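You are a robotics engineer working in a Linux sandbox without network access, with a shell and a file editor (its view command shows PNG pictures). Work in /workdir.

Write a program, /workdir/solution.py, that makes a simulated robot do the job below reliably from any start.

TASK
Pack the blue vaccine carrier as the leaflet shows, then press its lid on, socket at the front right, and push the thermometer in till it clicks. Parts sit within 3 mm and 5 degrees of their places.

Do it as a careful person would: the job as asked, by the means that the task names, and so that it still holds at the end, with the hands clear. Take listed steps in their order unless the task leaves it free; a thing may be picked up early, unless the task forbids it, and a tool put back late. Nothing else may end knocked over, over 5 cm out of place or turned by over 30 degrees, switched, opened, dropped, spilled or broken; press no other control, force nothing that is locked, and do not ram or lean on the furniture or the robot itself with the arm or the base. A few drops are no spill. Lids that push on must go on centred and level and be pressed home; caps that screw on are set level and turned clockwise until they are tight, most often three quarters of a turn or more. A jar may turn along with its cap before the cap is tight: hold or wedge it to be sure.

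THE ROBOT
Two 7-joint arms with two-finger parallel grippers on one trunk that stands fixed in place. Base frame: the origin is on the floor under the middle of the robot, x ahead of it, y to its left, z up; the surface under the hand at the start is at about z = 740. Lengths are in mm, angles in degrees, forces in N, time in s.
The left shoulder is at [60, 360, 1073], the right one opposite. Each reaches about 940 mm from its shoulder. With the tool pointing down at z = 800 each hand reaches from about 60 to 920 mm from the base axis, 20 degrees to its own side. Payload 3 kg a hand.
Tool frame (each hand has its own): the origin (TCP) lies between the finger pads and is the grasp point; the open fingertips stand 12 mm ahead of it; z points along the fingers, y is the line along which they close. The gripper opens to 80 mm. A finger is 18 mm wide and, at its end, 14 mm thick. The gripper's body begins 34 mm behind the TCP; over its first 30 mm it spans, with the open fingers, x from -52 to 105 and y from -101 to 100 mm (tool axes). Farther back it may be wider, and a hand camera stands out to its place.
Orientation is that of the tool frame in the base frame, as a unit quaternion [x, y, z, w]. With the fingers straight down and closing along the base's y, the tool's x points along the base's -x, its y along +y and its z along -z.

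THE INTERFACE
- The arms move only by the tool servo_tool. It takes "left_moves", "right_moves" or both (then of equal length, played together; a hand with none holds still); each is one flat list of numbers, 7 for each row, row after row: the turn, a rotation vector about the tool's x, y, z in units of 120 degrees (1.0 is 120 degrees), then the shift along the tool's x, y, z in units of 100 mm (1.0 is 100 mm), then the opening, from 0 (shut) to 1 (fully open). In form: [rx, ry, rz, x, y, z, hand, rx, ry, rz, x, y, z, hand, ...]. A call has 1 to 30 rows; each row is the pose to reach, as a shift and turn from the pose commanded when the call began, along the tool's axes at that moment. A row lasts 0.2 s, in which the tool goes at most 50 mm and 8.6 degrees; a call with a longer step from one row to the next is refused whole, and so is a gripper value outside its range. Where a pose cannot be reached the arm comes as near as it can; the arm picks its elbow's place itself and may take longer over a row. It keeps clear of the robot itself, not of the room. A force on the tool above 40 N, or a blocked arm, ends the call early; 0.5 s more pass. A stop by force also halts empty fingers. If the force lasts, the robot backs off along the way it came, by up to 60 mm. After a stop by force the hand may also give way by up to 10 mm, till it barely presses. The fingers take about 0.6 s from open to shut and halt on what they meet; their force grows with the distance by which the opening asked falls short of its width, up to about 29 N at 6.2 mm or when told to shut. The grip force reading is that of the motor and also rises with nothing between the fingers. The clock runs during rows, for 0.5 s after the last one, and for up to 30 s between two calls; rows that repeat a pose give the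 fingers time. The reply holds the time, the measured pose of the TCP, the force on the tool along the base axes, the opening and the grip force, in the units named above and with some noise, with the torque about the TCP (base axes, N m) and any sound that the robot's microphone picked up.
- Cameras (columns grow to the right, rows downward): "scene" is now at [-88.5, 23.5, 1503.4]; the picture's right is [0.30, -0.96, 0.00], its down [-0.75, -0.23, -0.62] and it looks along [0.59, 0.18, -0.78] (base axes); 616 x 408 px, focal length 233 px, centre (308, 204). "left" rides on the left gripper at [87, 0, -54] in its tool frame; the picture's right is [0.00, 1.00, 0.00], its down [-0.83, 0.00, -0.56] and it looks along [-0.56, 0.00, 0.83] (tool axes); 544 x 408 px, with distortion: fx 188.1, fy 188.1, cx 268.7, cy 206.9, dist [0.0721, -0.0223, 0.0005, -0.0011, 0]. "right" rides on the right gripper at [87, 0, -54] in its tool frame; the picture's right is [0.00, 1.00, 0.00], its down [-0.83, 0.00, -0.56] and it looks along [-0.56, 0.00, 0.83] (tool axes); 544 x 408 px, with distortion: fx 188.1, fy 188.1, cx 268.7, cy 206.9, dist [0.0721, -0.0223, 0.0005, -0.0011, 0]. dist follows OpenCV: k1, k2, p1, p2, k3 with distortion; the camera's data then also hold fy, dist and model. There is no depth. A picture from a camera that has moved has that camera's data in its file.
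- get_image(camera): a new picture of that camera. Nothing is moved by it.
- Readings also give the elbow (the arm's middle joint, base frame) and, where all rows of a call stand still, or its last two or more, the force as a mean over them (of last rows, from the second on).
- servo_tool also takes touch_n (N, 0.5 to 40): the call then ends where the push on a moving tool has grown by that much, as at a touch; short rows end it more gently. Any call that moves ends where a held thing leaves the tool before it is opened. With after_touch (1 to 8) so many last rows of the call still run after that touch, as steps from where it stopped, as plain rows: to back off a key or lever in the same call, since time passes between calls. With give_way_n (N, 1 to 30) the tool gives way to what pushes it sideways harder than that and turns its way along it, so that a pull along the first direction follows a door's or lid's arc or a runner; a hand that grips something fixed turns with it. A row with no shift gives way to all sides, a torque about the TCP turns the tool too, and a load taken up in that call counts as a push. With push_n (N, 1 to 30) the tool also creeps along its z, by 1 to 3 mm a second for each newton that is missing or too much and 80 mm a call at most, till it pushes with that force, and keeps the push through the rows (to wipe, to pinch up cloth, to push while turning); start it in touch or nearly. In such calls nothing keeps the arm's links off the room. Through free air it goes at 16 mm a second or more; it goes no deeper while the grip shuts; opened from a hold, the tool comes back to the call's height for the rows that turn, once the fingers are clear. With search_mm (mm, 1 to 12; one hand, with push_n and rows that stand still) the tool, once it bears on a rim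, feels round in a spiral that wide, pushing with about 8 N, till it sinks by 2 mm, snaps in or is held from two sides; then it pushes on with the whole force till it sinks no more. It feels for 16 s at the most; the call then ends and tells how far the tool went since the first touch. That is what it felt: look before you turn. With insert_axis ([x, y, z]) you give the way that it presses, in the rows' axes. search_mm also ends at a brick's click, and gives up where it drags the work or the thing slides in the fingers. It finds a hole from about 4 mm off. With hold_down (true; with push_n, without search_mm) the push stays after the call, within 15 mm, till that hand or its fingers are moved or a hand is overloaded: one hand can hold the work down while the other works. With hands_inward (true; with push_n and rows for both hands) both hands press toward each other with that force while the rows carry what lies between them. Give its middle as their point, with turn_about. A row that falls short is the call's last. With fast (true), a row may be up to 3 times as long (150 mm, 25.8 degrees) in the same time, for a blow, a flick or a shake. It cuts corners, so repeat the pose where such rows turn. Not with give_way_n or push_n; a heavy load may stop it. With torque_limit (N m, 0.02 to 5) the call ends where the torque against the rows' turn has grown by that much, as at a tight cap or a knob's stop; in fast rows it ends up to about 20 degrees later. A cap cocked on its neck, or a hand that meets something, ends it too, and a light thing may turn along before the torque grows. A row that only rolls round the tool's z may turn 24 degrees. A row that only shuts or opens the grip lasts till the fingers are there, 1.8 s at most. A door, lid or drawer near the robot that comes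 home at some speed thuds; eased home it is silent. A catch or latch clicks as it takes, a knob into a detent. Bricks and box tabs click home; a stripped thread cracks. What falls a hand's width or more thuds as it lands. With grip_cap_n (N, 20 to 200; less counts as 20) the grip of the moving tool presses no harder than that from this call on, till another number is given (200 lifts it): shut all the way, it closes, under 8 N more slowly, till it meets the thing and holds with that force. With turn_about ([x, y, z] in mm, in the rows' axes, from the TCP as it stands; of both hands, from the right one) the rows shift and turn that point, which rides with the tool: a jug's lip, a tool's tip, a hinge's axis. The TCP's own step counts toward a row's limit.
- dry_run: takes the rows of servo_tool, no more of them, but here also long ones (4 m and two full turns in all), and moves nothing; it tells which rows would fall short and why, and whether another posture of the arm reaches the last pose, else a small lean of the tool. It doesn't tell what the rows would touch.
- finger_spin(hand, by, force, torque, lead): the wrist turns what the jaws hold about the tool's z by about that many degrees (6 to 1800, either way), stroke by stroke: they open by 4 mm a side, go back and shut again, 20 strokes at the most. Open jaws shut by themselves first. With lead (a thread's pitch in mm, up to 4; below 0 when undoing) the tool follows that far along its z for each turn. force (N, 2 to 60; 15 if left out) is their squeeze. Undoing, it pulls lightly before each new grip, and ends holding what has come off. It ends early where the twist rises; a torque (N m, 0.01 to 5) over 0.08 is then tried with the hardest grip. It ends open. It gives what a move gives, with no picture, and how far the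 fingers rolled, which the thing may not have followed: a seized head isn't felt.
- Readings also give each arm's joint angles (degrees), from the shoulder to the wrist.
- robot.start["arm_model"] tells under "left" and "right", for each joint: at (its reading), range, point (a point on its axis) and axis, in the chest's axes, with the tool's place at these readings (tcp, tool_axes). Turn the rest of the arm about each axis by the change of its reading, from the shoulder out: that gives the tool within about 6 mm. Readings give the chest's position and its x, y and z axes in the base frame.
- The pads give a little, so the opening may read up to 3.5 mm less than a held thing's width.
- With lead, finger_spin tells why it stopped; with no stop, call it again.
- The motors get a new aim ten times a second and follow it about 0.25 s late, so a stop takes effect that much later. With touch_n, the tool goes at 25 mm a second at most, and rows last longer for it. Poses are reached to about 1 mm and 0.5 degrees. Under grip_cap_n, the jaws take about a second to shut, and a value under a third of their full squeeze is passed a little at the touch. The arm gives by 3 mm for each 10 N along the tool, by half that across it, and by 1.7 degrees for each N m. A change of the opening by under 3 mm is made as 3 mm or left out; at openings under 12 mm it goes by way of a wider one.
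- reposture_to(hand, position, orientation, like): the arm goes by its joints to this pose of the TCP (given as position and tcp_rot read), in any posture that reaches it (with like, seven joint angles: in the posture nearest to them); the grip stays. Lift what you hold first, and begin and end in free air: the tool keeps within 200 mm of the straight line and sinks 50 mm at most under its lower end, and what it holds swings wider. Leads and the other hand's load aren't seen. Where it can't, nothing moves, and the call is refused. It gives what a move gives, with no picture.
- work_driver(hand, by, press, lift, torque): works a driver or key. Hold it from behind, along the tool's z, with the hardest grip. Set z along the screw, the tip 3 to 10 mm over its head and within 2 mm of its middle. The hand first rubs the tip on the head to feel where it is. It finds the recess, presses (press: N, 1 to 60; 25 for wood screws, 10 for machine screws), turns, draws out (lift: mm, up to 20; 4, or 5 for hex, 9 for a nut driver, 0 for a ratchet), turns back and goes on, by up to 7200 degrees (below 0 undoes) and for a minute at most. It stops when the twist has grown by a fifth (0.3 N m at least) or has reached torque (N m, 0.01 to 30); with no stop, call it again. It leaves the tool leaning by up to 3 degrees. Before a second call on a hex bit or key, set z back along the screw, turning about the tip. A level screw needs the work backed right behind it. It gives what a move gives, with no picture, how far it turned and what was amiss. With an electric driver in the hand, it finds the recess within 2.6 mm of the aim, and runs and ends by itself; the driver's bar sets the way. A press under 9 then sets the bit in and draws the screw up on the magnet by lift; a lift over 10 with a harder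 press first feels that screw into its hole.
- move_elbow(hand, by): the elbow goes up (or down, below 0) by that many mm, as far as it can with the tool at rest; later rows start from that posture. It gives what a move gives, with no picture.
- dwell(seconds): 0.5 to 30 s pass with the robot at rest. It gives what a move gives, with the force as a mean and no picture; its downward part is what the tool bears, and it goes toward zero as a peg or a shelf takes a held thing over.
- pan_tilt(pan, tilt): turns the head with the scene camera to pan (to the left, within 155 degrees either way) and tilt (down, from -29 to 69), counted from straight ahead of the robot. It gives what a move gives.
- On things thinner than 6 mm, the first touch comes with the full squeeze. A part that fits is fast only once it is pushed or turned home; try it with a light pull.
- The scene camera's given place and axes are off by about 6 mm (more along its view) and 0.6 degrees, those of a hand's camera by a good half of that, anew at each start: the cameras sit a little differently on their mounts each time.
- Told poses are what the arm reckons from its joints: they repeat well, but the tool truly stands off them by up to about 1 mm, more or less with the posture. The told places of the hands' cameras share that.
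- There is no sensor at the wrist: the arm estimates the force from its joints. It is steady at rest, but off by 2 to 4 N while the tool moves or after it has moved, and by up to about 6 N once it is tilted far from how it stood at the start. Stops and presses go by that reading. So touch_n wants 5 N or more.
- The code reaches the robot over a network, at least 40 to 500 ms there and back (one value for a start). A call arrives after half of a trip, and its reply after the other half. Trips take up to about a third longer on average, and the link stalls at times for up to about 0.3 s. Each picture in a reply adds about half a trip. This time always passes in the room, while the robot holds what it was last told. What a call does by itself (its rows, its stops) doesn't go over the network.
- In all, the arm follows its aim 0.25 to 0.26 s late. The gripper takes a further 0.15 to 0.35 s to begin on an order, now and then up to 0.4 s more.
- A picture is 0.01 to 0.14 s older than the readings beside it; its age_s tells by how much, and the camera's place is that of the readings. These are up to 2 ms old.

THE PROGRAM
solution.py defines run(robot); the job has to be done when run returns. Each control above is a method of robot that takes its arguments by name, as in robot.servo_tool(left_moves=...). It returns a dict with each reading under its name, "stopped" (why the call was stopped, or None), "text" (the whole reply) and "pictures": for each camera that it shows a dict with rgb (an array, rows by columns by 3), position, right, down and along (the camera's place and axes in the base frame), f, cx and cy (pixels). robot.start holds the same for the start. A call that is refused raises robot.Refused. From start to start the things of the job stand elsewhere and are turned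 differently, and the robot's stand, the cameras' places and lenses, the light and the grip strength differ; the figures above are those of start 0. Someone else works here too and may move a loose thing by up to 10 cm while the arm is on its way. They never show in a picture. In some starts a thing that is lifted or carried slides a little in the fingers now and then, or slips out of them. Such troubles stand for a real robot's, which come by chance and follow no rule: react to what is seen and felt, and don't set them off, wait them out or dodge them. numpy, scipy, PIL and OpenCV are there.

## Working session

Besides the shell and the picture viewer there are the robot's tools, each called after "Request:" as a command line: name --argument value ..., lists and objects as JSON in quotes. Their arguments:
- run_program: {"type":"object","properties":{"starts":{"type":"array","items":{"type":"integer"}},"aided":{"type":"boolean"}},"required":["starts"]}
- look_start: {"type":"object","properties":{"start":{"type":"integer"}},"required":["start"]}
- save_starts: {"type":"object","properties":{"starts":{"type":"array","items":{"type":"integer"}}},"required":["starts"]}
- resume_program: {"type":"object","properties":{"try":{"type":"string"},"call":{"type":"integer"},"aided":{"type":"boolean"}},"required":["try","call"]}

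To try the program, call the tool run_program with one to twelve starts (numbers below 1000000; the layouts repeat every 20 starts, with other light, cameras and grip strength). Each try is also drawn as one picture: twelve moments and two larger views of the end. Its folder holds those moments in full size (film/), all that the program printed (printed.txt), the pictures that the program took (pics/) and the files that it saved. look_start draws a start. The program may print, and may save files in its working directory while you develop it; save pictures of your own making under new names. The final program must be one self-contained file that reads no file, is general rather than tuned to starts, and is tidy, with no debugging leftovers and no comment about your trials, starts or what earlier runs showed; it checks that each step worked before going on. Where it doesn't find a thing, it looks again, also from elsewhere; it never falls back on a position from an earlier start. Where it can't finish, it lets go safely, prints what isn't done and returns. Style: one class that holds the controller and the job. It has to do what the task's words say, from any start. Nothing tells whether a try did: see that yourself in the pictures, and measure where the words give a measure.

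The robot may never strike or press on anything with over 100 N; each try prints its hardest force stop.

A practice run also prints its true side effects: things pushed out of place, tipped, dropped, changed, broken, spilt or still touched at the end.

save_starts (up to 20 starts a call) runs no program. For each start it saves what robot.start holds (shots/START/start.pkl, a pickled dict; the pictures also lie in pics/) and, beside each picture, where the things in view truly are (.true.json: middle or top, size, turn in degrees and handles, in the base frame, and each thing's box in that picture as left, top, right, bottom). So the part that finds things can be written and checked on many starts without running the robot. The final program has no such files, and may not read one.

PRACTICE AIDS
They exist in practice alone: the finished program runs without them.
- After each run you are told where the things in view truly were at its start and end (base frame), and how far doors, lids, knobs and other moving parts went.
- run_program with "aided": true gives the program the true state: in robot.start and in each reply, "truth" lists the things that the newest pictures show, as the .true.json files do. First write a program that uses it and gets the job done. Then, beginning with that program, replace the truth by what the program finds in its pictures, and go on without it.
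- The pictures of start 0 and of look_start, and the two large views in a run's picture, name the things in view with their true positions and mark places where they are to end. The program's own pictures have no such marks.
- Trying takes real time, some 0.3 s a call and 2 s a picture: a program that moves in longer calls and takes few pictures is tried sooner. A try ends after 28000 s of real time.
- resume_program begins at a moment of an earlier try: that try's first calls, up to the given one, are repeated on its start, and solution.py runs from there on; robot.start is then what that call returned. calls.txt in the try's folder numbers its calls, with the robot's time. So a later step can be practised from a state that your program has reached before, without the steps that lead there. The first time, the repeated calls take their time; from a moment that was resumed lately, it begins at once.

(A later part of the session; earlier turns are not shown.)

```bash
cd /workdir && ls && wc -l src/*.py
```

```text
__pycache__
aided1.py
aided2.py
build.py
cal.pkl
calib.py
core0.py
dev.py
e1.py
e2.py
e3.py
e4.py
e5.py
e_carry.py
e_kick.py
ed.py
ev.sh
exp.py
final_a.py
geo.py
good_014.py
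k_an.py
lspics.py
mont.py
mounts.pkl
o1.txt
o2.txt
pics
plan_test.py
rawshow.py
runs
shots
show.py
solution.py
src
src_014
src_018
src_019
src_023
src_024
start0
t1.py
t10.py
t11.py
t12.py
t13.py
t14.py
t15.py
t16.py
t17.py
t18.py
t2.py
t20.py
t21.py
t22.py
t23.py
t24.py
t25.py
t26.py
t27.py
t28.py
t29.py
t3.py
t30.py
t31.py
t32.py
t33.py
t34.py
t35.py
t36.py
t37.py
t38.py
t39.py
t4.py
t40.py
t41.py
t42.py
t43.py
t44.py
t46.py
t5.py
t6.py
t7.py
t8.py
t9.py
t_follow.py
t_lid.py
t_vheld.py
tools_show.py
tune.py
verify.py
vheld.pkl
vt.py
Run 021 (60-71): 10/12; 66 pack slipped over lid & fell; 70 vial lay in rack; 61,71 40N stops at pack pick
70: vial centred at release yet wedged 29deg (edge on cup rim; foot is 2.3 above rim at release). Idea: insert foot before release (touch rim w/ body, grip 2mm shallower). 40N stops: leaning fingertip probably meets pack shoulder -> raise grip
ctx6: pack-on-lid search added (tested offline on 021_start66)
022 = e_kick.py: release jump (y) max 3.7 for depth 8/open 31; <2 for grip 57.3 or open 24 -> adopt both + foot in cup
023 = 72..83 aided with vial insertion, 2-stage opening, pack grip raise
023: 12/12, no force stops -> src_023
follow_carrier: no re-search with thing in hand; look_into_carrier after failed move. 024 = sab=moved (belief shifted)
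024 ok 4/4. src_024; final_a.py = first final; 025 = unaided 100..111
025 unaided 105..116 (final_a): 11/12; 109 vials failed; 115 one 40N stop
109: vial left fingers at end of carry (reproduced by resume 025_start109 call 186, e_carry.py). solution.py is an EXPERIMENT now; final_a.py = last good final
  108 src/a_geometry.py
   45 src/b_models.py
  290 src/c_vision.py
   38 src/d_hand.py
  784 src/e_job.py
   69 src/z_dev.py
 1334 total
```

```bash
cd /workdir && cat src/e_job.py
```

```text
# ---------------------------------------------------------------- the job

# The things in the leaflet's order.
NAMES = {'pack': 'ice pack', 'rack': 'vial rack', 'vial': 'vial', 'foam': 'foam pad', 'lid': 'lid',
         'dial': 'thermometer'}
SIDES = {'left': 1, 'right': -1}
OTHER = {'left': 'right', 'right': 'left'}
USUAL_HAND = {'pack': 'left', 'lid': 'left', 'rack': 'right', 'vial': 'right', 'foam': 'right', 'dial': 'right'}

# Places in the carrier's frame (x away from the robot), as the leaflet shows them.
PLACES = {'pack': [upright(rot('z', yaw) @ (65.2, 0, 19.5), yaw) for yaw in (0, 90, 180, 270)],
          'rack': [upright((0, 0, 19.5))], 'vial': [upright((*cup, 24.5)) for cup in CUPS],
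          'foam': [upright((0, 0, 108), 1)], 'lid': [upright((0, 0, 125))], 'dial': [upright((*SOCKET, 160.5))]}

# The things that click home, and the height of their tops.
PRESSED = {'lid': 64, 'dial': 29}

# Places on the lid where an ice pack can stand for a while.
ON_LID = [upright((60, 0, 32)), upright((-55, 30, 32)), upright((0, 78, 32), 90)]

# Height of the pads' middle over the foot, width between the pads, opening to come down with.
GRIPS = {'pack': (81, 20, 44), 'rack': (79, 18, 44), 'vial': (57, 21, 34), 'foam': (25, 24, 50),
         'lid': (53, 16, 44), 'dial': (23, 46, 66)}
FALLEN_GRIPS = {'pack': 83, 'vial': 53}

# The yaws, from its own, and the leans with which the hand may take a thing.
YAWS = {'pack': (0, 180), 'lid': (90, 270), 'foam': (6, 96, 186, 276), 'others': range(0, 360, 15)}
PITCHES = {'vial': (0,), 'lid': (0,), 'dial': (0, -10, -20, -30, -41, 10, 20, 30), 'fallen': range(-50, 21, 5),
           'others': (0, -6, -12, -18, -24, -30, 8, 15)}

# How far above its seat a thing's foot enters the narrowest part of its way.
GATES = {'pack': 40, 'rack': 40, 'vial': 22.5, 'foam': 34, 'lid': 22, 'dial': 24}

# How far above its seat a thing may be let go, as the hand is too wide to enter the carrier.
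DROPS = {'vial': 26, 'pack': 16, 'rack': 16}

# How far a held thing may have slid, along and about the tool's axes.
SLIDES = {'pack': (1.5, 0.5, 2, 1, 1.5, 4), 'rack': (1.5, 0.5, 2, 1, 2, 4), 'vial': (0.7, 0.3, 2, 0.3, 0.5, 0),
          'foam': (0.7, 0, 1, 0, 0.5, 0), 'lid': (1.5, 0.4, 1.5, 0.5, 1, 0.7), 'dial': (1.2, 0.3, 1.2, 1, 2, 0)}

# How well a thing's outlines have to fit for it to count as seen in its place.
PLAINLY_IN = {'pack': 0.2, 'rack': 0.25, 'vial': 0.42, 'foam': 0.42, 'dial': 0.25}

# Pairs of points to look at, in the carrier's frame, when searching the table.
LOOKOUTS = [('left', ((-120, 270), (10, 350))), ('right', ((-80, -290), (70, -370))),
            ('left', ((-190, 400), (70, 230))), ('right', ((-170, -410), (130, -250))),
            ('left', ((-210, 110), (-180, -20))), ('right', ((-210, -160), (-180, -30)))]

SAFE_HEIGHT, RIM = 985.0, TABLE + 137

# How far the hand may go past the leftmost thing; the wall is beyond.
LEEWAY = 160


class Packer:
    """Finds the things with the hand cameras and packs the carrier, one checked step after another."""

    def __init__(self, robot):
        self.robot, self.state = robot, robot.start
        self.aim = {hand: self.measured(hand) for hand in SIDES}
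        self.opening = dict.fromkeys(SIDES, 80.0)
        self.shoulder = {hand: np.add(self.state['arm_model'][hand]['point'][0], self.state['chest position'])
                         for hand in SIDES}
        self.camera = {hand: frame(apply(inv(self.aim[hand]), self.state['pictures'][hand]['position']),
                                   CAMERA[:3, :3]) for hand in SIDES}
        self.mount = {hand: np.eye(4) for hand in SIDES}
        self.carrier = None
        self.loose = {kind: [] for kind in NAMES}   # poses in the base frame
        self.packed = {kind: [] for kind in NAMES}  # poses in the carrier's frame
        self.vacated = []                           # where things have stood
        self.in_hand = None
        self.left_end = 0.0
        self.searches = 0
        self.sounds = ''
        self.foam_grip = 17

    def note(self, *words):
        pass

    # ------------------------------------------------------------ moving the arms

    def measured(self, hand):
        return frame(self.state[hand + '_position'], Rotation.from_quat(self.state[hand + '_tcp_rot']).as_matrix())

    def wrist_yaw(self, hand, pose):
        """The tool's yaw, unwrapped within the wrist's range, and how far it is from that range's middle."""
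        middle = heading(pose[:3, 3] - self.shoulder[hand]) - 45 * SIDES[hand]
        off = wrap(yaw_of(pose[:3, :3] @ DOWN) - middle)
        return middle + off, abs(off)

    def wrist(self, hand, pose):
        """About where the middle of the wrist is."""
        flange, along = apply(pose, (0, 0, -207)), pose[:3, 2]
        inward = np.cross(along, np.cross(self.shoulder[hand] - flange, along))
        return flange + 88 * inward / norm(inward)

    def strain(self, hand, pose):
        """0 for a comfortable pose, more near the arm's limits, infinite beyond them."""
        stretch, twist = norm(self.wrist(hand, pose) - self.shoulder[hand]), self.wrist_yaw(hand, pose)[1]
        if not 198 < stretch < 702 or twist > 150:
            return np.inf
        crossing = max(0, 350 - norm((pose[:3, 3] - self.shoulder[OTHER[hand]])[:2]))
        return (max(0, stretch - 670) + 3 * max(0, 228 - stretch) + max(0, twist - 110) + crossing) / 10

    def between(self, hand, start, end, step, turn):
        """Poses along a straight line that eases in and out, turning the way that the wrist can."""
        yaws = np.array([self.wrist_yaw(hand, pose)[0] for pose in (start, end)])
        leans = np.array([turn_of(rot('z', -yaw) @ pose[:3, :3] @ DOWN) for yaw, pose in zip(yaws, (start, end))])
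        shift, swing, lean = end[:3, 3] - start[:3, 3], yaws[1] - yaws[0], leans[1] - leans[0]
        count = int(1.3 * max(norm(shift) / step, (abs(swing) + norm(lean)) / turn)) + 1
        shares = np.arange(1, count + 1) / count
        return [frame(start[:3, 3] + k * shift, rot('z', yaws[0] + k * swing) @ spin(leans[0] + k * lean) @ DOWN)
                for k in shares - 0.3 * np.sin(2 * np.pi * shares) / (2 * np.pi)]

    def route(self, hand, stops, step, turn):
        return [pose for start, end in zip([self.aim[hand], *stops], stops)
                for pose in self.between(hand, start, end, step, turn)]

    def rows(self, hand, poses):
        changes = [inv(self.aim[hand]) @ pose for pose in poses]
        return {hand + '_moves': [float(value) for change in changes for value in
                                  (*turn_of(change) / 120, *change[:3, 3] / 100, self.opening[hand] / 80)]}

    def play(self, hand, poses, **options):
        """Run through the poses; False if the arm stopped or fell short."""
        while poses:
            count = 1
            while count < min(30, len(poses)) and norm(turn_of(inv(self.aim[hand]) @ poses[count])) < 160:
                count += 1
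            self.state = self.robot.servo_tool(**self.rows(hand, poses[:count]), **options)
            self.sounds += self.state.get('heard') or ''
            self.aim[hand], poses = poses[count - 1], poses[count:]
            actual = self.measured(hand)
            miss = inv(self.aim[hand]) @ actual
            if self.state['stopped'] or norm(miss[:3, 3]) > 5 or norm(turn_of(miss)) > 2:
                self.aim[hand] = actual if norm(turn_of(miss)) > 1 else frame(actual[:3, 3], self.aim[hand][:3, :3])
                return False
        return True

    def go(self, hand, *stops, step=48, **options):
        return self.play(hand, self.route(hand, stops, step, 8) + [stops[-1]], **options)

    def travel(self, hand, end, height=SAFE_HEIGHT, step=48):
        """Up, over and down."""
        stops = [at_height(pose, height) for pose in (self.aim[hand], end) if pose[2, 3] < height - 1]
        return self.go(hand, *stops, end, step=step)

    def rise(self, hand, height=SAFE_HEIGHT):
        if self.aim[hand][2, 3] < height - 1:
            self.go(hand, at_height(self.aim[hand], height), step=25)

    def jaws(self, hand, opening):
        self.opening[hand] = opening
        self.play(hand, [self.aim[hand]] * 3)
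        return self.state[hand + '_gripper_width']

    def reachable(self, hand, *stops):
        return 'fall short' not in self.robot.dry_run(**self.rows(hand, self.route(hand, stops, 500, 90)))['text']

    def straighten(self, hand):
        """Bring an arm whose elbow has swung far round back to its plain posture."""
        joints = self.state[hand + '_joint angles']
        if abs(joints[2]) < 55:
            return
        self.rise(hand, 1060)
        pose, side = self.aim[hand], SIDES[hand]
        bearing = heading(pose[:3, 3] - self.shoulder[hand])
        like = (-side * bearing, 0, 0, joints[3], 0, joints[5], side * (self.wrist_yaw(hand, pose)[0] - bearing))
        with suppress(self.robot.Refused):
            self.state = self.robot.reposture_to(
                hand=hand, position=pose[:3, 3].tolist(), like=[float(angle) for angle in like],
                orientation=Rotation.from_matrix(pose[:3, :3]).as_quat().tolist())
            self.aim[hand] = self.measured(hand)

    def park(self, hand):
        """Take a hand out of the other one's way; False if it does not get there."""
        middle = 160 if self.carrier is None else self.carrier[1, 3]
        pose = tool((430, middle + 420, 1060) if hand == 'left' else (380, -680, 1060), -60 * SIDES[hand])
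        for attempt in range(4):
            way = pose[:3, 3] - self.aim[hand][:3, 3]
            if norm(way) < 120:
                return True
            self.opening[hand] = 80
            self.rise(hand)
            if norm(way) > 400 or attempt:
                self.go(hand, frame(0.5 * way * (1, 1, 0)) @ self.aim[hand])
            self.travel(hand, pose, 1030)
            self.straighten(hand)
        return False

    def make_way_for(self, hand):
        if not self.park(OTHER[hand]):
            raise RuntimeError(f'the {OTHER[hand]} arm does not get out of the way')

    # ------------------------------------------------------------ looking

    def snap(self, hand):
        """A view from where the hand is; the aim is drawn toward the pose that the arm has reached."""
        picture = self.robot.get_image(camera=hand)['pictures'][hand]
        view = make_view(picture, self.mount[hand], self.state[hand + '_gripper_width'])
        view.tcp = view.told @ inv(self.camera[hand])
        miss = inv(self.aim[hand]) @ view.tcp
        share = 1.0 if norm(miss[:3, 3]) > 1.5 else 0.4
        self.aim[hand] = self.aim[hand] @ nudge(share * np.r_[miss[:3, 3], turn_of(miss)])
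        return view

    def look(self, hand, target, yaw, lean, distance, lowest=945.0):
        """A view of a point, from as near as the arm comes to the given direction (lean from straight down)."""
        pose = tool((0, 0, 0), yaw, lean - 34)
        eye = pose @ CAMERA
        pose[:3, 3] = target - distance * eye[:3, 2] - eye[:3, 3]
        pose[2, 3] = max(pose[2, 3], lowest)
        outward = (pose[:3, 3] - self.shoulder[hand]) * (1, 1, 0)
        for _ in range(20):
            if self.strain(hand, pose) > 1.5:
                eye = frame(10 * np.sign(450 - norm(outward)) * outward / norm(outward)) @ pose @ CAMERA
                sight = apply(inv(eye), target)
                pose = eye @ frame(axes=spin(np.degrees(np.cross((0, 0, 1), sight / norm(sight))))) @ inv(CAMERA)
                pose[2, 3] = max(pose[2, 3], lowest)
        self.opening[hand] = 80
        self.travel(hand, pose, min(pose[2, 3], SAFE_HEIGHT))
        return self.snap(hand)

    def things(self, without=None):
        """Kinds and poses of all that is known, the carrier first."""
        known = [(kind, pose) for kind in NAMES for pose in self.loose[kind] if pose is not without]
        known += [(kind, self.carrier @ pose) for kind in NAMES for pose in self.packed[kind]]
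        return [('carrier', self.carrier)] + known

    def find_carrier(self, hand):
        """Search for the carrier from one place after another."""
        self.make_way_for(hand)
        for x, y in ((520, 170), (620, 60), (440, 270), (440, 40), (650, 260)):
            view = self.look(hand, (x, y, RIM), 0, 15, 260, 1060)
            for pose, _ in search([view], 'carrier', (280, 880, -200, 500), (), RESTS['carrier'])[:2]:
                quality = fit([view], 'carrier', pose, (4, 4, 5, 1, 1, 2), reaches=(6, 3, 2, 2))[1]
                self.note('carrier?', quality, pose[:2, 3])
                if quality > CLEAR:
                    self.carrier = upright((*pose[:2, 3], TABLE), wrap(yaw_of(pose), 90))
                    return True
        return False

    def calibrate_camera(self, hand):
        """Look at the carrier from five sides to learn how the hand's camera truly sits."""
        self.make_way_for(hand)
        target = self.carrier[:3, 3] + (0, 0, 120)
        bearing = heading(target - self.shoulder[hand])
        views = [self.look(hand, target, bearing - SIDES[hand] * turn, lean, distance) for turn, lean, distance in
                 ((-55, 15, 210), (0, 5, 170), (0, 38, 230), (55, 15, 210), (100, 30, 210))]
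        mount, pose = calibrate(views, fit(views, 'carrier', self.carrier, (5, 5, 0, 0, 0, 2))[0])
        quality = fit(views, 'carrier', pose, (1, 1, 0, 0, 0, 0.5), reaches=(2, 2))[1]
        self.note('calibrated', hand, quality, mount[:3, 3], turn_of(mount))
        if quality > 0.45:
            self.mount[hand], self.carrier = mount, pose
        self.straighten(hand)
        return quality > 0.45

    def follow_carrier(self, view, cover=()):
        """Renew the carrier's pose from a view of it; once the lid is on, from the lid.

        Past a thing in the hand too little shows for more than a small correction.
        """
        kind, place = ('lid', self.packed['lid'][0]) if self.packed['lid'] else ('carrier', np.eye(4))
        inside = [thing for thing in self.things()[1:] if thing[0] != kind] + list(cover)
        guess, spread = at_height(self.carrier, TABLE) @ place, (4, 4, 0.3, 0, 0, 1.5)
        pose, quality = refit(view, kind, guess, spread, inside)
        self.note('follow', kind, quality, (pose - self.carrier @ place)[:3, 3])
        if quality < 0.55 and not cover:
            x, y, z = guess[:3, 3]
            for found, _ in search([view], kind, (x - 270, x + 270, y - 270, y + 270), (), [(0, z)])[:3]:
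                yaw = yaw_of(guess) + wrap(yaw_of(found) - yaw_of(guess), PERIOD[kind])
                moved = refit(view, kind, upright((*found[:2, 3], z), yaw), spread, inside)
                if moved[1] > max(quality + 0.05, 0.4):
                    pose, quality = moved
        if quality < (0.25 if kind == 'lid' and cover else 0.36) or cover and norm((pose - guess)[:2, 3]) > 5:
            return False
        self.carrier = pose @ inv(place)
        return True

    def follow_rack(self, view, cover):
        """Refine the carrier's pose by the rack in it, so that the places for the vials lie on the cups."""
< truncated lines 282-485 >
...ut = plan.goal @ inv(plan.held)
        return max((TABLE + 200 if self.packed['lid'] else RIM + 15) + put[2, 3] - plan.goal[2, 3], RIM + 75)

    # ------------------------------------------------------------ taking and placing

    def approach(self, plan):
        """Bring the open fingers round a thing, looking at it on the way; its pose, or None if it is not there."""
        hand, kind = plan.hand, plan.kind
        others, grasp = self.things(plan.pose), inv(plan.held)
        turns = PERIOD[kind] > 1 or tilt_of(plan.pose) > 10
        self.opening[hand] = 80
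        if not self.travel(hand, raised(plan.pose @ grasp, 70)):
            return None
        above = self.snap(hand)
        pose, quality = fit([above], kind, plan.pose, (4, 4, 1, 0, 0, 3 * turns), others)
        self.note('above', kind, quality, pose)
        if quality < CLEAR or norm((pose - plan.pose)[:3, 3]) > 10:
            return None
        self.opening[hand] = GRIPS[kind][2]
        self.go(hand, raised(pose @ grasp, 25))
        self.go(hand, pose @ grasp, step=6, touch_n=8)
        close = self.snap(hand)
        pose, _ = fit([above, close], kind, pose, (2, 2, 2, 1, 1, 2 * turns), others, reaches=(3, 2.5, 2, 2))
        level = min((TABLE, TRAY), key=lambda z: abs(z - pose[2, 3]))
        if kind != 'dial' and abs(level - pose[2, 3]) < 2.5 and tilt_of(pose) < 1.5:
            pose = upright((*pose[:2, 3], level), yaw_of(pose))
            pose, _ = fit([above, close], kind, pose, (2, 2, 0, 0, 0, 2 * turns), others, reaches=(3, 2, 2))
        stress = 0.5 if tilt_of(pose) < 60 else 0
        quality = fit([close], kind, pose, (1, 1, 1, 0, 0, 1), others, reaches=(2, 2), stress=stress)[1]
        miss = (pose @ grasp - close.tcp)[:3, 3]
        self.note('close', kind, quality, pose, miss)
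        if quality < 0.2 or norm(miss) > 6:
            return None
        if norm(miss) > 1.5:
            self.go(hand, frame((pose @ grasp)[:3, 3], self.aim[hand][:3, :3]), step=3, touch_n=8)
        return pose

    def take(self, plan):
        """Grip a thing and reckon how the pads have centred it; False if it is not where it was last seen."""
        hand, kind = plan.hand, plan.kind
        height, width, _ = GRIPS[kind]
        pose = self.approach(plan)
        if pose is None:
            return False
        gripped = self.jaws(hand, self.foam_grip if kind == 'foam' else 0)
        self.note('gripped', gripped)
        if not (0.3 if kind == 'foam' else 0.8) * width < gripped < width + 3:
            return False
        held = inv(self.measured(hand)) @ pose
        held = frame(axes=spin(np.degrees(np.cross(held[:3, 2], held[:3, 2] * (1, 0, 1))))) @ held
        held[1, 3] -= apply(held, (0, 0, height))[1]
        self.loose[kind] = [other for other in self.loose[kind] if other is not plan.pose]
        plan.pose, plan.held, self.in_hand = pose, held, plan
        return True

    def holds(self, plan):
        width = GRIPS[plan.kind][1]
        return 0.3 * width < self.state[plan.hand + '_gripper_width'] < width + 3 \
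            and 'left the tool' not in (self.state['stopped'] or '')

    def see_held(self, plan, view):
        """Renew how the thing sits in the fingers; gives its pose as seen. The foam is squeezed out of shape."""
        pivot = view.tcp
        if plan.kind == 'foam':
            pivot = pivot @ np.diag([1, min(1.0, (self.state[plan.hand + '_gripper_width'] + 1.1) / 24), 1, 1])
        pose, quality = refit(view, plan.kind, pivot @ plan.held, SLIDES[plan.kind], [('carrier', self.carrier)], pivot)
        self.note('held', plan.kind, quality, view.tcp @ inv(pivot) @ pose, (inv(pivot) @ pose - plan.held)[:3, 3], turn_of(inv(pivot) @ pose @ inv(plan.held)))
        if quality > 0.2:
            plan.held = inv(pivot) @ pose
        return pose

    def align(self, plan):
        """See how the thing sits in the fingers and where the carrier is; the tool's pose for the goal, or None."""
        view = self.snap(plan.hand)
        cover = [(plan.kind, self.see_held(plan, view))]
        if plan.place is not None:
            if plan.kind != 'lid' and view.tcp[2, 3] > RIM and not self.follow_carrier(view, cover):
                return None
            if plan.kind == 'vial':
                self.follow_rack(view, cover)
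            plan.goal = self.carrier @ plan.place
        goal = plan.goal
        if PERIOD[plan.kind] == 1 and tilt_of(goal) < 10:
            goal = upright(goal[:3, 3], yaw_of(self.aim[plan.hand] @ plan.held))
        return raised(goal, plan.drop) @ inv(plan.held)

    def settle(self, plan):
        """Shift the hand sideways till the foot of what it holds stands right over the goal."""
        for _ in range(4):
            miss = (plan.goal - self.measured(plan.hand) @ plan.held)[:3, 3] * (1, 1, 0)
            self.note('settle', miss)
            if norm(miss) < 0.4:
                return
            self.play(plan.hand, [frame(0.8 * miss) @ self.aim[plan.hand]] * 2)

    def lower(self, plan):
        """Bring the held thing down to its goal; False if it met something on the way."""
        hand, kind = plan.hand, plan.kind
        for _ in range(4):
            before = plan.held
            put = self.align(plan)
            if put is None or not self.go(hand, at_height(put, self.aim[hand][2, 3]), step=20):
                return False
            if norm((plan.held - before)[:3, 3]) < 2 and norm(turn_of(plan.held @ inv(before))) < 1.5:
                break
        near_enough = 4 if tilt_of(plan.goal) < 10 else 12
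        if not self.go(hand, raised(put, max(0, GATES[kind] - plan.drop)), step=6, touch_n=7):
            self.note('met', self.measured(hand)[2, 3] - put[2, 3], self.state['stopped'])
            return plan.place is None and self.measured(hand)[2, 3] - put[2, 3] < near_enough and self.holds(plan)
        if plan.place is not None:
            self.settle(plan)
            if kind == 'vial':
                self.align(plan)
                self.settle(plan)
        put = at_height(self.aim[hand], put[2, 3])
        if kind in PRESSED and plan.place is not None:
            return self.press(plan, put)
        self.go(hand, put, step=4, touch_n=7)
        short = self.measured(hand)[2, 3] - put[2, 3]
        self.note('lowered', short, self.state['stopped'], self.state[hand + '_force'])
        return short < near_enough and self.holds(plan)

    def push(self, hand, **options):
        """Push straight down, firmly."""
        self.play(hand, [self.aim[hand]] * 15, push_n=30, insert_axis=(-self.aim[hand][2, :3]).tolist(), **options)
        self.aim[hand] = self.measured(hand)

    def press(self, plan, put):
        """Set the lid or the thermometer on its seat and push it home; False if it does not click."""
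        hand, clicks = plan.hand, self.sounds.count('snap')
        self.go(hand, raised(put, -2), step=4, touch_n=8)
        short = self.measured(hand)[2, 3] - put[2, 3]
        self.note('touched', short, self.state['stopped'], self.state.get('heard'))
        if self.holds(plan) and short < (7 if plan.kind == 'lid' else 12):
            self.push(hand)
        elif self.holds(plan) and plan.kind == 'dial' and short < 22:
            self.push(hand, search_mm=5)
        self.note('pressed', self.measured(hand)[2, 3] - put[2, 3], self.state['stopped'], self.state.get('heard'), self.state[hand + '_force'])
        return self.sounds.count('snap') > clicks

    def push_home(self, kind):
        """Push on the lid's handle or on the thermometer with the shut fingers."""
        top = apply(self.carrier @ self.packed[kind][0], (0, 0, PRESSED[kind] + 12))
        hand, pose = min(((hand, tool(top, heading(top - self.shoulder[hand]))) for hand in SIDES),
                         key=lambda choice: self.strain(*choice))
        self.make_way_for(hand)
        self.opening[hand] = 0
        self.travel(hand, raised(pose, 20))
        self.go(hand, raised(pose, -3), step=4, touch_n=8)
        self.push(hand)
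        self.note('secured', kind, self.measured(hand)[2, 3] - pose[2, 3], self.sounds)
        self.rise(hand)

    def latched(self):
        """Whether the lid and the thermometer were both heard to click, and not to come loose again."""
        return self.sounds.count('snap') - self.sounds.count('pop') >= len(PRESSED)

    def set_down(self, hand):
        """Lower what the hand holds onto whatever is below it."""
        self.go(hand, at_height(self.aim[hand], TRAY + 15), step=6, touch_n=7)

    def let_go(self, plan):
        """Open a little at first, so that the pads guide what drops, and draw the hand up."""
        for gap in (3, 10):
            self.jaws(plan.hand, GRIPS[plan.kind][1] + gap)
        self.in_hand = None
        self.rise(plan.hand, max(RIM + 30, self.aim[plan.hand][2, 3] + 50))

    def carry(self, plan):
        """Lift the held thing out from among its neighbours and bring it over its goal."""
        hand, height = plan.hand, self.carry_height(plan)
        if self.aim[hand][2, 3] < height - 1 and not self.go(hand, at_height(self.aim[hand], height), step=12):
            return False
        return self.go(hand, at_height(plan.goal @ inv(plan.held), height), step=30) and self.holds(plan)

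    def deliver(self, plan):
        """Set the held thing down as planned or, if it will not go in, back where it was; False if it got lost."""
        tries = 1 if plan.kind == 'foam' else 3
        for attempt in range(tries + 2):
            if attempt == tries:
                plan.goal, plan.place, plan.drop = plan.pose, None, 0
            if self.carry(plan) and self.lower(plan):
                return True
            if not self.holds(plan):
                return False
        self.set_down(plan.hand)
        return False

    # ------------------------------------------------------------ the steps and their checks

    def sits(self, view, kind, place):
        """A thing's pose in the carrier's frame if the view shows it in this place, else None."""
        goal = self.carrier @ place
        pose, quality = refit(view, kind, goal, (2, 2, 1, 0.5, 0.5, 2 * (PERIOD[kind] > 1)), self.things(),
                              stress=0.3 if kind == 'rack' else 0.9)
        miss = inv(goal) @ pose
        self.note('check', kind, quality, pose, miss[:3, 3], turn_of(miss))
        if quality > PLAINLY_IN[kind] and norm(miss[:3, 3]) < 3.5 and norm(turn_of(miss)) < 5:
            return inv(self.carrier) @ pose
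        return None

    def take_stock(self, hand, kind):
        """Look into the carrier and count the things of a kind that sit in their places as packed."""
        if kind == 'lid':
            self.packed[kind] = list(PLACES[kind])
            if self.look_into_carrier(hand) is None:
                self.packed[kind] = []
            return bool(self.packed[kind])
        before = len(self.packed[kind])
        for yaw in (None, heading(self.carrier[:3, 3] - self.shoulder[hand]) - 25 * SIDES[hand]):
            view = self.look_into_carrier(hand, yaw)
            if view is not None:
                poses = [self.sits(view, kind, place) for place in self.open_places(kind)]
                self.packed[kind] += [pose for pose in poses if pose is not None]
            if len(self.packed[kind]) > before:
                return True
        return False

    def move(self, plan):
        """Carry out a plan and see where the thing has ended."""
        hand, kind = plan.hand, plan.kind
        if kind == 'lid':
            self.look_into_carrier(hand, yaw_of(plan.goal @ inv(plan.held) @ frame(axes=DOWN)))
        if not self.take(plan):
            self.note('not taken', self.state['stopped'])
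            self.jaws(hand, GRIPS[kind][2])
            self.rise(hand)
            self.find_near(hand, kind, plan.pose)
            return
        delivered = self.deliver(plan)
        left_at = self.aim[hand] @ plan.held
        if kind == 'foam' and not delivered:
            self.foam_grip = max(self.foam_grip - 2, 11)
        self.note('let go', delivered, self.state['stopped'])
        self.let_go(plan)
        if tilt_of(plan.pose) < 3 and abs(plan.pose[2, 3] - TRAY) < 5:
            self.vacated.append((kind, upright(plan.pose[:3, 3], yaw_of(plan.pose))))
        may_sit = self.at_carrier(left_at) and (delivered or kind not in PRESSED)
        if not (may_sit and self.take_stock(hand, kind)):
            self.look_into_carrier(hand)
            self.find_near(hand, kind, left_at)

    def pack(self, kind):
        """Get all things of a kind into their places; False if that does not succeed."""
        for _ in range(6 + 2 * COUNT[kind]):
            if not self.loose[kind]:
                self.find(kind, fallen=True)
            plan = self.choose(kind)
            if plan is None:
                self.loose[kind] = []
                continue
            self.note('plan', kind, plan.hand, plan.cost, plan.drop, plan.place is not None, plan.pose[:3, 3])
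            self.move(plan)
            self.straighten(plan.hand)
            if len(self.packed[kind]) == COUNT[kind]:
                return True
        return False

    def get_ready(self):
        for _ in range(3):
            if self.find_carrier('left') and all(self.calibrate_camera(hand) for hand in SIDES):
                return True
        return False

    def work(self):
        """Do the steps in the leaflet's order, as far as they succeed."""
        if not self.get_ready():
            raise RuntimeError('the carrier is not to be seen')
        for kind in NAMES:
            if kind == 'pack':
                self.find('lid', 'pack')
            elif kind == 'rack':
                self.find('rack', 'vial', 'foam', 'dial')
            elif kind == 'dial' and self.loose[kind]:
                self.find_near(USUAL_HAND[kind], kind, self.loose[kind][0])
            if not self.pack(kind):
                raise RuntimeError(f'the {NAMES[kind]} is not to be found or does not go in')
        for kind in 2 * list(PRESSED):
            if not self.latched():
                self.push_home(kind)
        if not self.latched():
            raise RuntimeError('the lid or the thermometer does not stay latched')

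    def run(self):
        try:
            self.work()
            print('The carrier is packed and shut, and the thermometer is in its socket.')
        except (RuntimeError, self.robot.Refused) as trouble:
            undone = [f'{COUNT[kind] - len(self.packed[kind])} x {name}' for kind, name in NAMES.items()
                      if len(self.packed[kind]) < COUNT[kind]]
            print(f'Stopped, as {trouble}. Not in place: {", ".join(undone) or "nothing else"}.')
        if self.in_hand:
            self.set_down(self.in_hand.hand)
            self.let_go(self.in_hand)
        for hand in SIDES:
            self.park(hand)


def run(robot):
    Packer(robot).run()
```

```bash
cd /workdir && sed -n 278,490p src/e_job.py
```

```text
        return True

    def follow_rack(self, view, cover):
        """Refine the carrier's pose by the rack in it, so that the places for the vials lie on the cups."""
        place = PLACES['rack'][0]
        others = [thing for thing in self.things() if thing[0] != 'rack'] + cover
        pose, quality = fit([view], 'rack', at_height(self.carrier, TABLE) @ place, (1, 1, 0, 0, 0, 1), others,
                            reaches=(4, 2.5, 2, 2), stress=0)
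        self.note('cups', 'rack', quality, pose, (pose - self.carrier @ place)[:3, 3])
        if quality > 0.3:
            self.carrier = pose @ inv(place)

    def look_into_carrier(self, hand, yaw=None):
        """A view of the carrier from above in which it was found again, or None."""
        yaw = self.wrist_yaw(hand, self.aim[hand])[0] if yaw is None else yaw
        top = 165 if self.packed['lid'] else 120
        for turn, distance in ((0, 190), (35, 260), (-35, 300)):
            facing = heading(self.carrier[:3, 3] - self.shoulder[hand]) + turn if turn else yaw
            view = self.look(hand, self.carrier[:3, 3] + (0, 0, top), facing, 10, distance, 975)
            if self.follow_carrier(view):
                return view
        return None

    def find(self, *kinds, fallen=False):
        """Look for the things of these kinds that are not packed yet, from one lookout after another."""
        found = {kind: [] for kind in kinds}
        for kind in kinds:
            self.loose[kind] = []
        yaw, lean = ((0, 18), (25, 28), (-25, 12))[self.searches % 3]
        self.searches += 1
        for hand, targets in sorted(LOOKOUTS, key=lambda lookout: lookout[0] != USUAL_HAND[kinds[0]]):
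            self.make_way_for(hand)
            points = apply(self.carrier, [(*target, 30) for target in targets])
            views = [self.look(hand, point, yaw, lean, 300) for point in points]
            for kind in kinds:
                wanted = COUNT[kind] - len(self.packed[kind])
                if len(self.loose[kind]) < wanted:
                    self.loose[kind] = []
                    found[kind] = distinct(kind, found[kind] + self.spot(views, kind, points.mean(0), 325, fallen))
                    self.loose[kind] = [pose for pose, _ in found[kind][:wanted]]
            self.straighten(hand)
            if all(len(self.loose[kind]) + len(self.packed[kind]) == COUNT[kind] for kind in kinds):
                return

    def find_near(self, hand, kind, pose):
        """Look closely, from two sides and if need be from two more, for a thing that was at about this pose."""
        self.make_way_for(hand)
        point = np.append(pose[:2, 3], TRAY + 30)
        bearing = heading(point - self.shoulder[hand]) - 15 * SIDES[hand]
        views = [self.look(hand, point, bearing + turn, 22, 220) for turn in (-35, 35)]
        self.loose[kind] = [other for other in self.loose[kind] if norm((other - pose)[:2, 3]) > 130]
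        wanted = COUNT[kind] - len(self.packed[kind]) - len(self.loose[kind])
        found = self.spot(views, kind, point, 150)
        if len(found) < wanted:
            views += [self.look(hand, point, bearing + turn * SIDES[hand], -10, 260) for turn in (25, -90)]
            others = self.things() + [(kind, other) for other, _ in found]
            for lift in (0, 20):
                there = fit(views, kind, raised(pose, lift), (5, 5, 5, 4, 4, 4), others, reaches=(20, 10, 5, 2.5, 2, 2))
                self.note('there?', kind, there[1], there[0])
                if there[1] > 0.45:
                    found.append(there)
            found = distinct(kind, found + self.spot(views, kind, point, 200, fallen=True))
        self.loose[kind] += [other for other, _ in found[:wanted]]

    def spot(self, views, kind, point, reach, fallen=False):
        """The things of a kind, other than the known ones, that the views show clearly within reach of a point.

        One that has fallen may lie on the table or stand on the lid.
        """
        x, y = point[:2]
        area = (max(x - reach, 150), min(x + reach, self.carrier[0, 3] + 330), y - reach, y + reach)
        results = search(views, kind, area, self.things(), RESTS[kind])
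        if fallen and kind in FALLEN:
            others = self.things() + [(kind, pose) for pose, quality in results if quality > 0.55]
            area = (area[0], max(area[0] + 50, min(area[1], self.carrier[0, 3] + 200)), *area[2:])
            results += search(views, kind, area, others, FALLEN[kind], play=1)
            for lid in self.loose['lid']:
                x, y, z = lid[:3, 3]
                results += search(views, kind, (x - 110, x + 110, y - 110, y + 110), self.things(lid), [(0, z + 33)])
            results = distinct(kind, results)
        self.note('search', kind, [(pose[:2, 3].round(), round(tilt_of(pose)), round(q, 2)) for pose, q in results[:6] if q > 0.3])
        return [(pose, quality) for pose, quality in results if quality > CLEAR and not self.at_carrier(pose)]

    def at_carrier(self, pose):
        return np.abs(apply(inv(self.carrier), pose[:3, 3])[:2]).max() < 105

    # ------------------------------------------------------------ planning a move

    def open_places(self, kind):
        return [place for place in PLACES[kind]
                if all(norm(place[:2, 3] - pose[:2, 3]) > 15 for pose in self.packed[kind])]

    def room(self, heights, hand, pose, points):
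        """How far the hand, given by some points, and the wrist stay above the things and short of the wall."""
        points = np.vstack([apply(pose, points), WRIST + self.wrist(hand, pose)])
        return headroom(heights, points) if points[:, 1].max() < self.left_end + LEEWAY else -np.inf

    def grasps(self, kind, pose, things):
        """Hands and tool poses that take a thing without touching other things, with the strain on the arm."""
        height, _, opening = GRIPS[kind]
        heights, points = height_map(things, 5), hand_points(opening)
        middle, pitches = apply(pose, (0, 0, height)), PITCHES.get(kind, PITCHES['others'])
        yaws = yaw_of(pose) + np.array(YAWS.get(kind, YAWS['others']))
        if tilt_of(pose) > 10:
            yaws = heading(pose[:3, 2]) + np.array([0, 180])
            if kind in FALLEN:
                middle, pitches = apply(raised(pose, 3), (0, 0, FALLEN_GRIPS[kind])), PITCHES['fallen']
        for hand, yaw, pitch in product(SIDES, yaws, pitches):
            over_shoulder = min(abs(pitch) / 8, 3) if kind == 'pack' and tilt_of(pose) <= 10 else 0
            pick = raised(tool(middle, yaw, pitch), over_shoulder) @ frame((0, 0, -3))
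            strain = max(self.strain(hand, raised(pick, lift)) for lift in (0, 50, 130))
            if strain < np.inf and pick[:3, 2] @ pose[:3, 2] < 0.27 and self.room(heights, hand, pick, points) > 2:
                yield hand, pick, strain

    def plans(self, kind, pose, goals, things):
        """Ways to take a thing and set it down at one of the goals without touching other things, the best first."""
        heights, points = height_map(things, 2), hand_points(GRIPS[kind][1] + 10)
        plans, rated = [], {}
        for (hand, pick, strain), goal, turn in product(self.grasps(kind, pose, things), goals,
                                                        range(0, 360, max(PERIOD[kind], 15))):
            held = inv(pick) @ pose
            put = goal @ upright((0, 0, 0), turn) @ inv(held)
            key = (hand, *np.round(put[:3, 3]), *np.round(put[:3, 0], 2))
            if put[2, 2] > -0.6:
                continue
            if key not in rated:
                effort = max(self.strain(hand, raised(put, lift)) for lift in (0, 130))
                drop = max(0, (0.7 if kind == 'vial' else 1.5) - self.room(heights, hand, put, points)) if effort < np.inf else 0
                if kind == 'vial' and drop < np.inf:
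                    eye, cup = raised(put @ CAMERA, drop)[:3, 3], apply(goal, [(0, 0, 25)])
                    effort += 5 * any(hidden(eye, cup, *thing, 4.0)[0] for thing in things)
                rated[key] = effort, drop
            effort, drop = rated[key]
            if effort == np.inf or drop > DROPS.get(kind, 0) * self.at_carrier(goal):
                continue
            first, second = self.wrist_yaw(hand, pick)[0], self.wrist_yaw(hand, put)[0]
            cost = (strain + effort + drop / 4 + tilt_of(put @ frame(axes=DOWN)) / 12 + abs(first - second) / 90
                    + (abs(first) + abs(second)) / 240 + 3 * (hand != USUAL_HAND[kind]))
            plans.append(SimpleNamespace(cost=cost, kind=kind, hand=hand, pose=pose, held=held, goal=put @ held,
                                         drop=drop, place=None))
        return sorted(plans, key=lambda plan: plan.cost)

    def first_reachable(self, plans):
        """The best of the plans whose way the arm can follow, or None."""
        refused = []
        for plan in sorted(plans, key=lambda plan: plan.cost):
            pick, put = plan.pose @ inv(plan.held), raised(plan.goal, plan.drop) @ inv(plan.held)
            if len(refused) > 30 or any(hand == plan.hand and np.allclose(pose, end, atol=0.1)
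                                        for hand, pose in refused for end in (pick, put)):
                continue
            self.make_way_for(plan.hand)
            height = self.carry_height(plan)
            way = [at_height(pick, SAFE_HEIGHT), pick, at_height(pick, height), at_height(put, height), put]
            if self.reachable(plan.hand, *way):
                return plan
            refused.append((plan.hand, put if self.reachable(plan.hand, *way[:3]) else pick))
            self.note('not reachable', plan.hand, 'put' if refused[-1][1] is put else 'pick', refused[-1][1][:3, 3], refused[-1][1][:3, 2])
        return None

    def spare_places(self, kind, things, lying=False):
        """Poses in which a thing of this kind can stand or lie for a while; what rolls needs a wide place."""
        hosts = ['rack', 'foam'] * (PERIOD[kind] == 1) + [kind] * (PERIOD[kind] > 1 or kind == 'vial' and not lying)
        places = [pose for host, pose in self.vacated if host in hosts]
        if lying:
            places = [place @ upright((0, 0, 13), turn) @ frame((-35, 0, 0), rot('y', 90))
                      for place in places for turn in range(0, 360, 45)]
        elif kind == 'pack':
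            places += [lid @ place for lid in self.loose['lid'] for place in ON_LID]
        heights = height_map(things, 3)
        return [place for place in places if headroom(heights, apply(place, np.vstack(SOLIDS[kind]))) > -5]

    def detours(self, kind, pose, places, goals):
        """Plans that bring a thing to one of these places, rated together with its way on from there to a goal."""
        things, onward, plans = self.things(pose), {}, []
        for plan in self.plans(kind, pose, places, things):
            key = tuple(np.round(apply(plan.goal, (0, 0, 50)) / 20))
            if key not in onward and len(onward) < 30:
                onward[key] = self.first_reachable(self.plans(kind, plan.goal, goals, things)[:4])
            if onward.get(key):
                plan.cost += onward[key].cost
                plans.append(plan)
        return plans

    def choose(self, kind):
        """A plan straight into the carrier or, if there is none, to a spare place that is on the way.

        A fallen thing is stood up there; if that cannot be done as it lies, it is first laid another way round.
        """
        self.left_end = max(self.left_end, *(pose[1, 3] for _, pose in self.things()))
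        goals = [self.carrier @ place for place in self.open_places(kind)]
        plan = self.first_reachable([plan for pose in self.loose[kind] if not self.at_carrier(pose)
                                     for plan in self.plans(kind, pose, goals, self.things(pose))[:6]])
        if plan:
            plan.place = inv(self.carrier) @ plan.goal
            return plan
        for pose in self.loose[kind]:
            standing = self.spare_places(kind, self.things(pose))
            plan = self.first_reachable(self.detours(kind, pose, standing, goals))
            if not plan and kind in FALLEN and tilt_of(pose) > 10:
                lying = self.spare_places(kind, self.things(pose), lying=True)
                plan = self.first_reachable(self.detours(kind, pose, lying, standing))
            if plan:
                return plan
        return None

    def carry_height(self, plan):
        """Where the tool is when the foot of what it holds clears the carrier and all that is on it."""
        put = plan.goal @ inv(plan.held)
        return max((TABLE + 200 if self.packed['lid'] else RIM + 15) + put[2, 3] - plan.goal[2, 3], RIM + 75)

    # ------------------------------------------------------------ taking and placing

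    def approach(self, plan):
```

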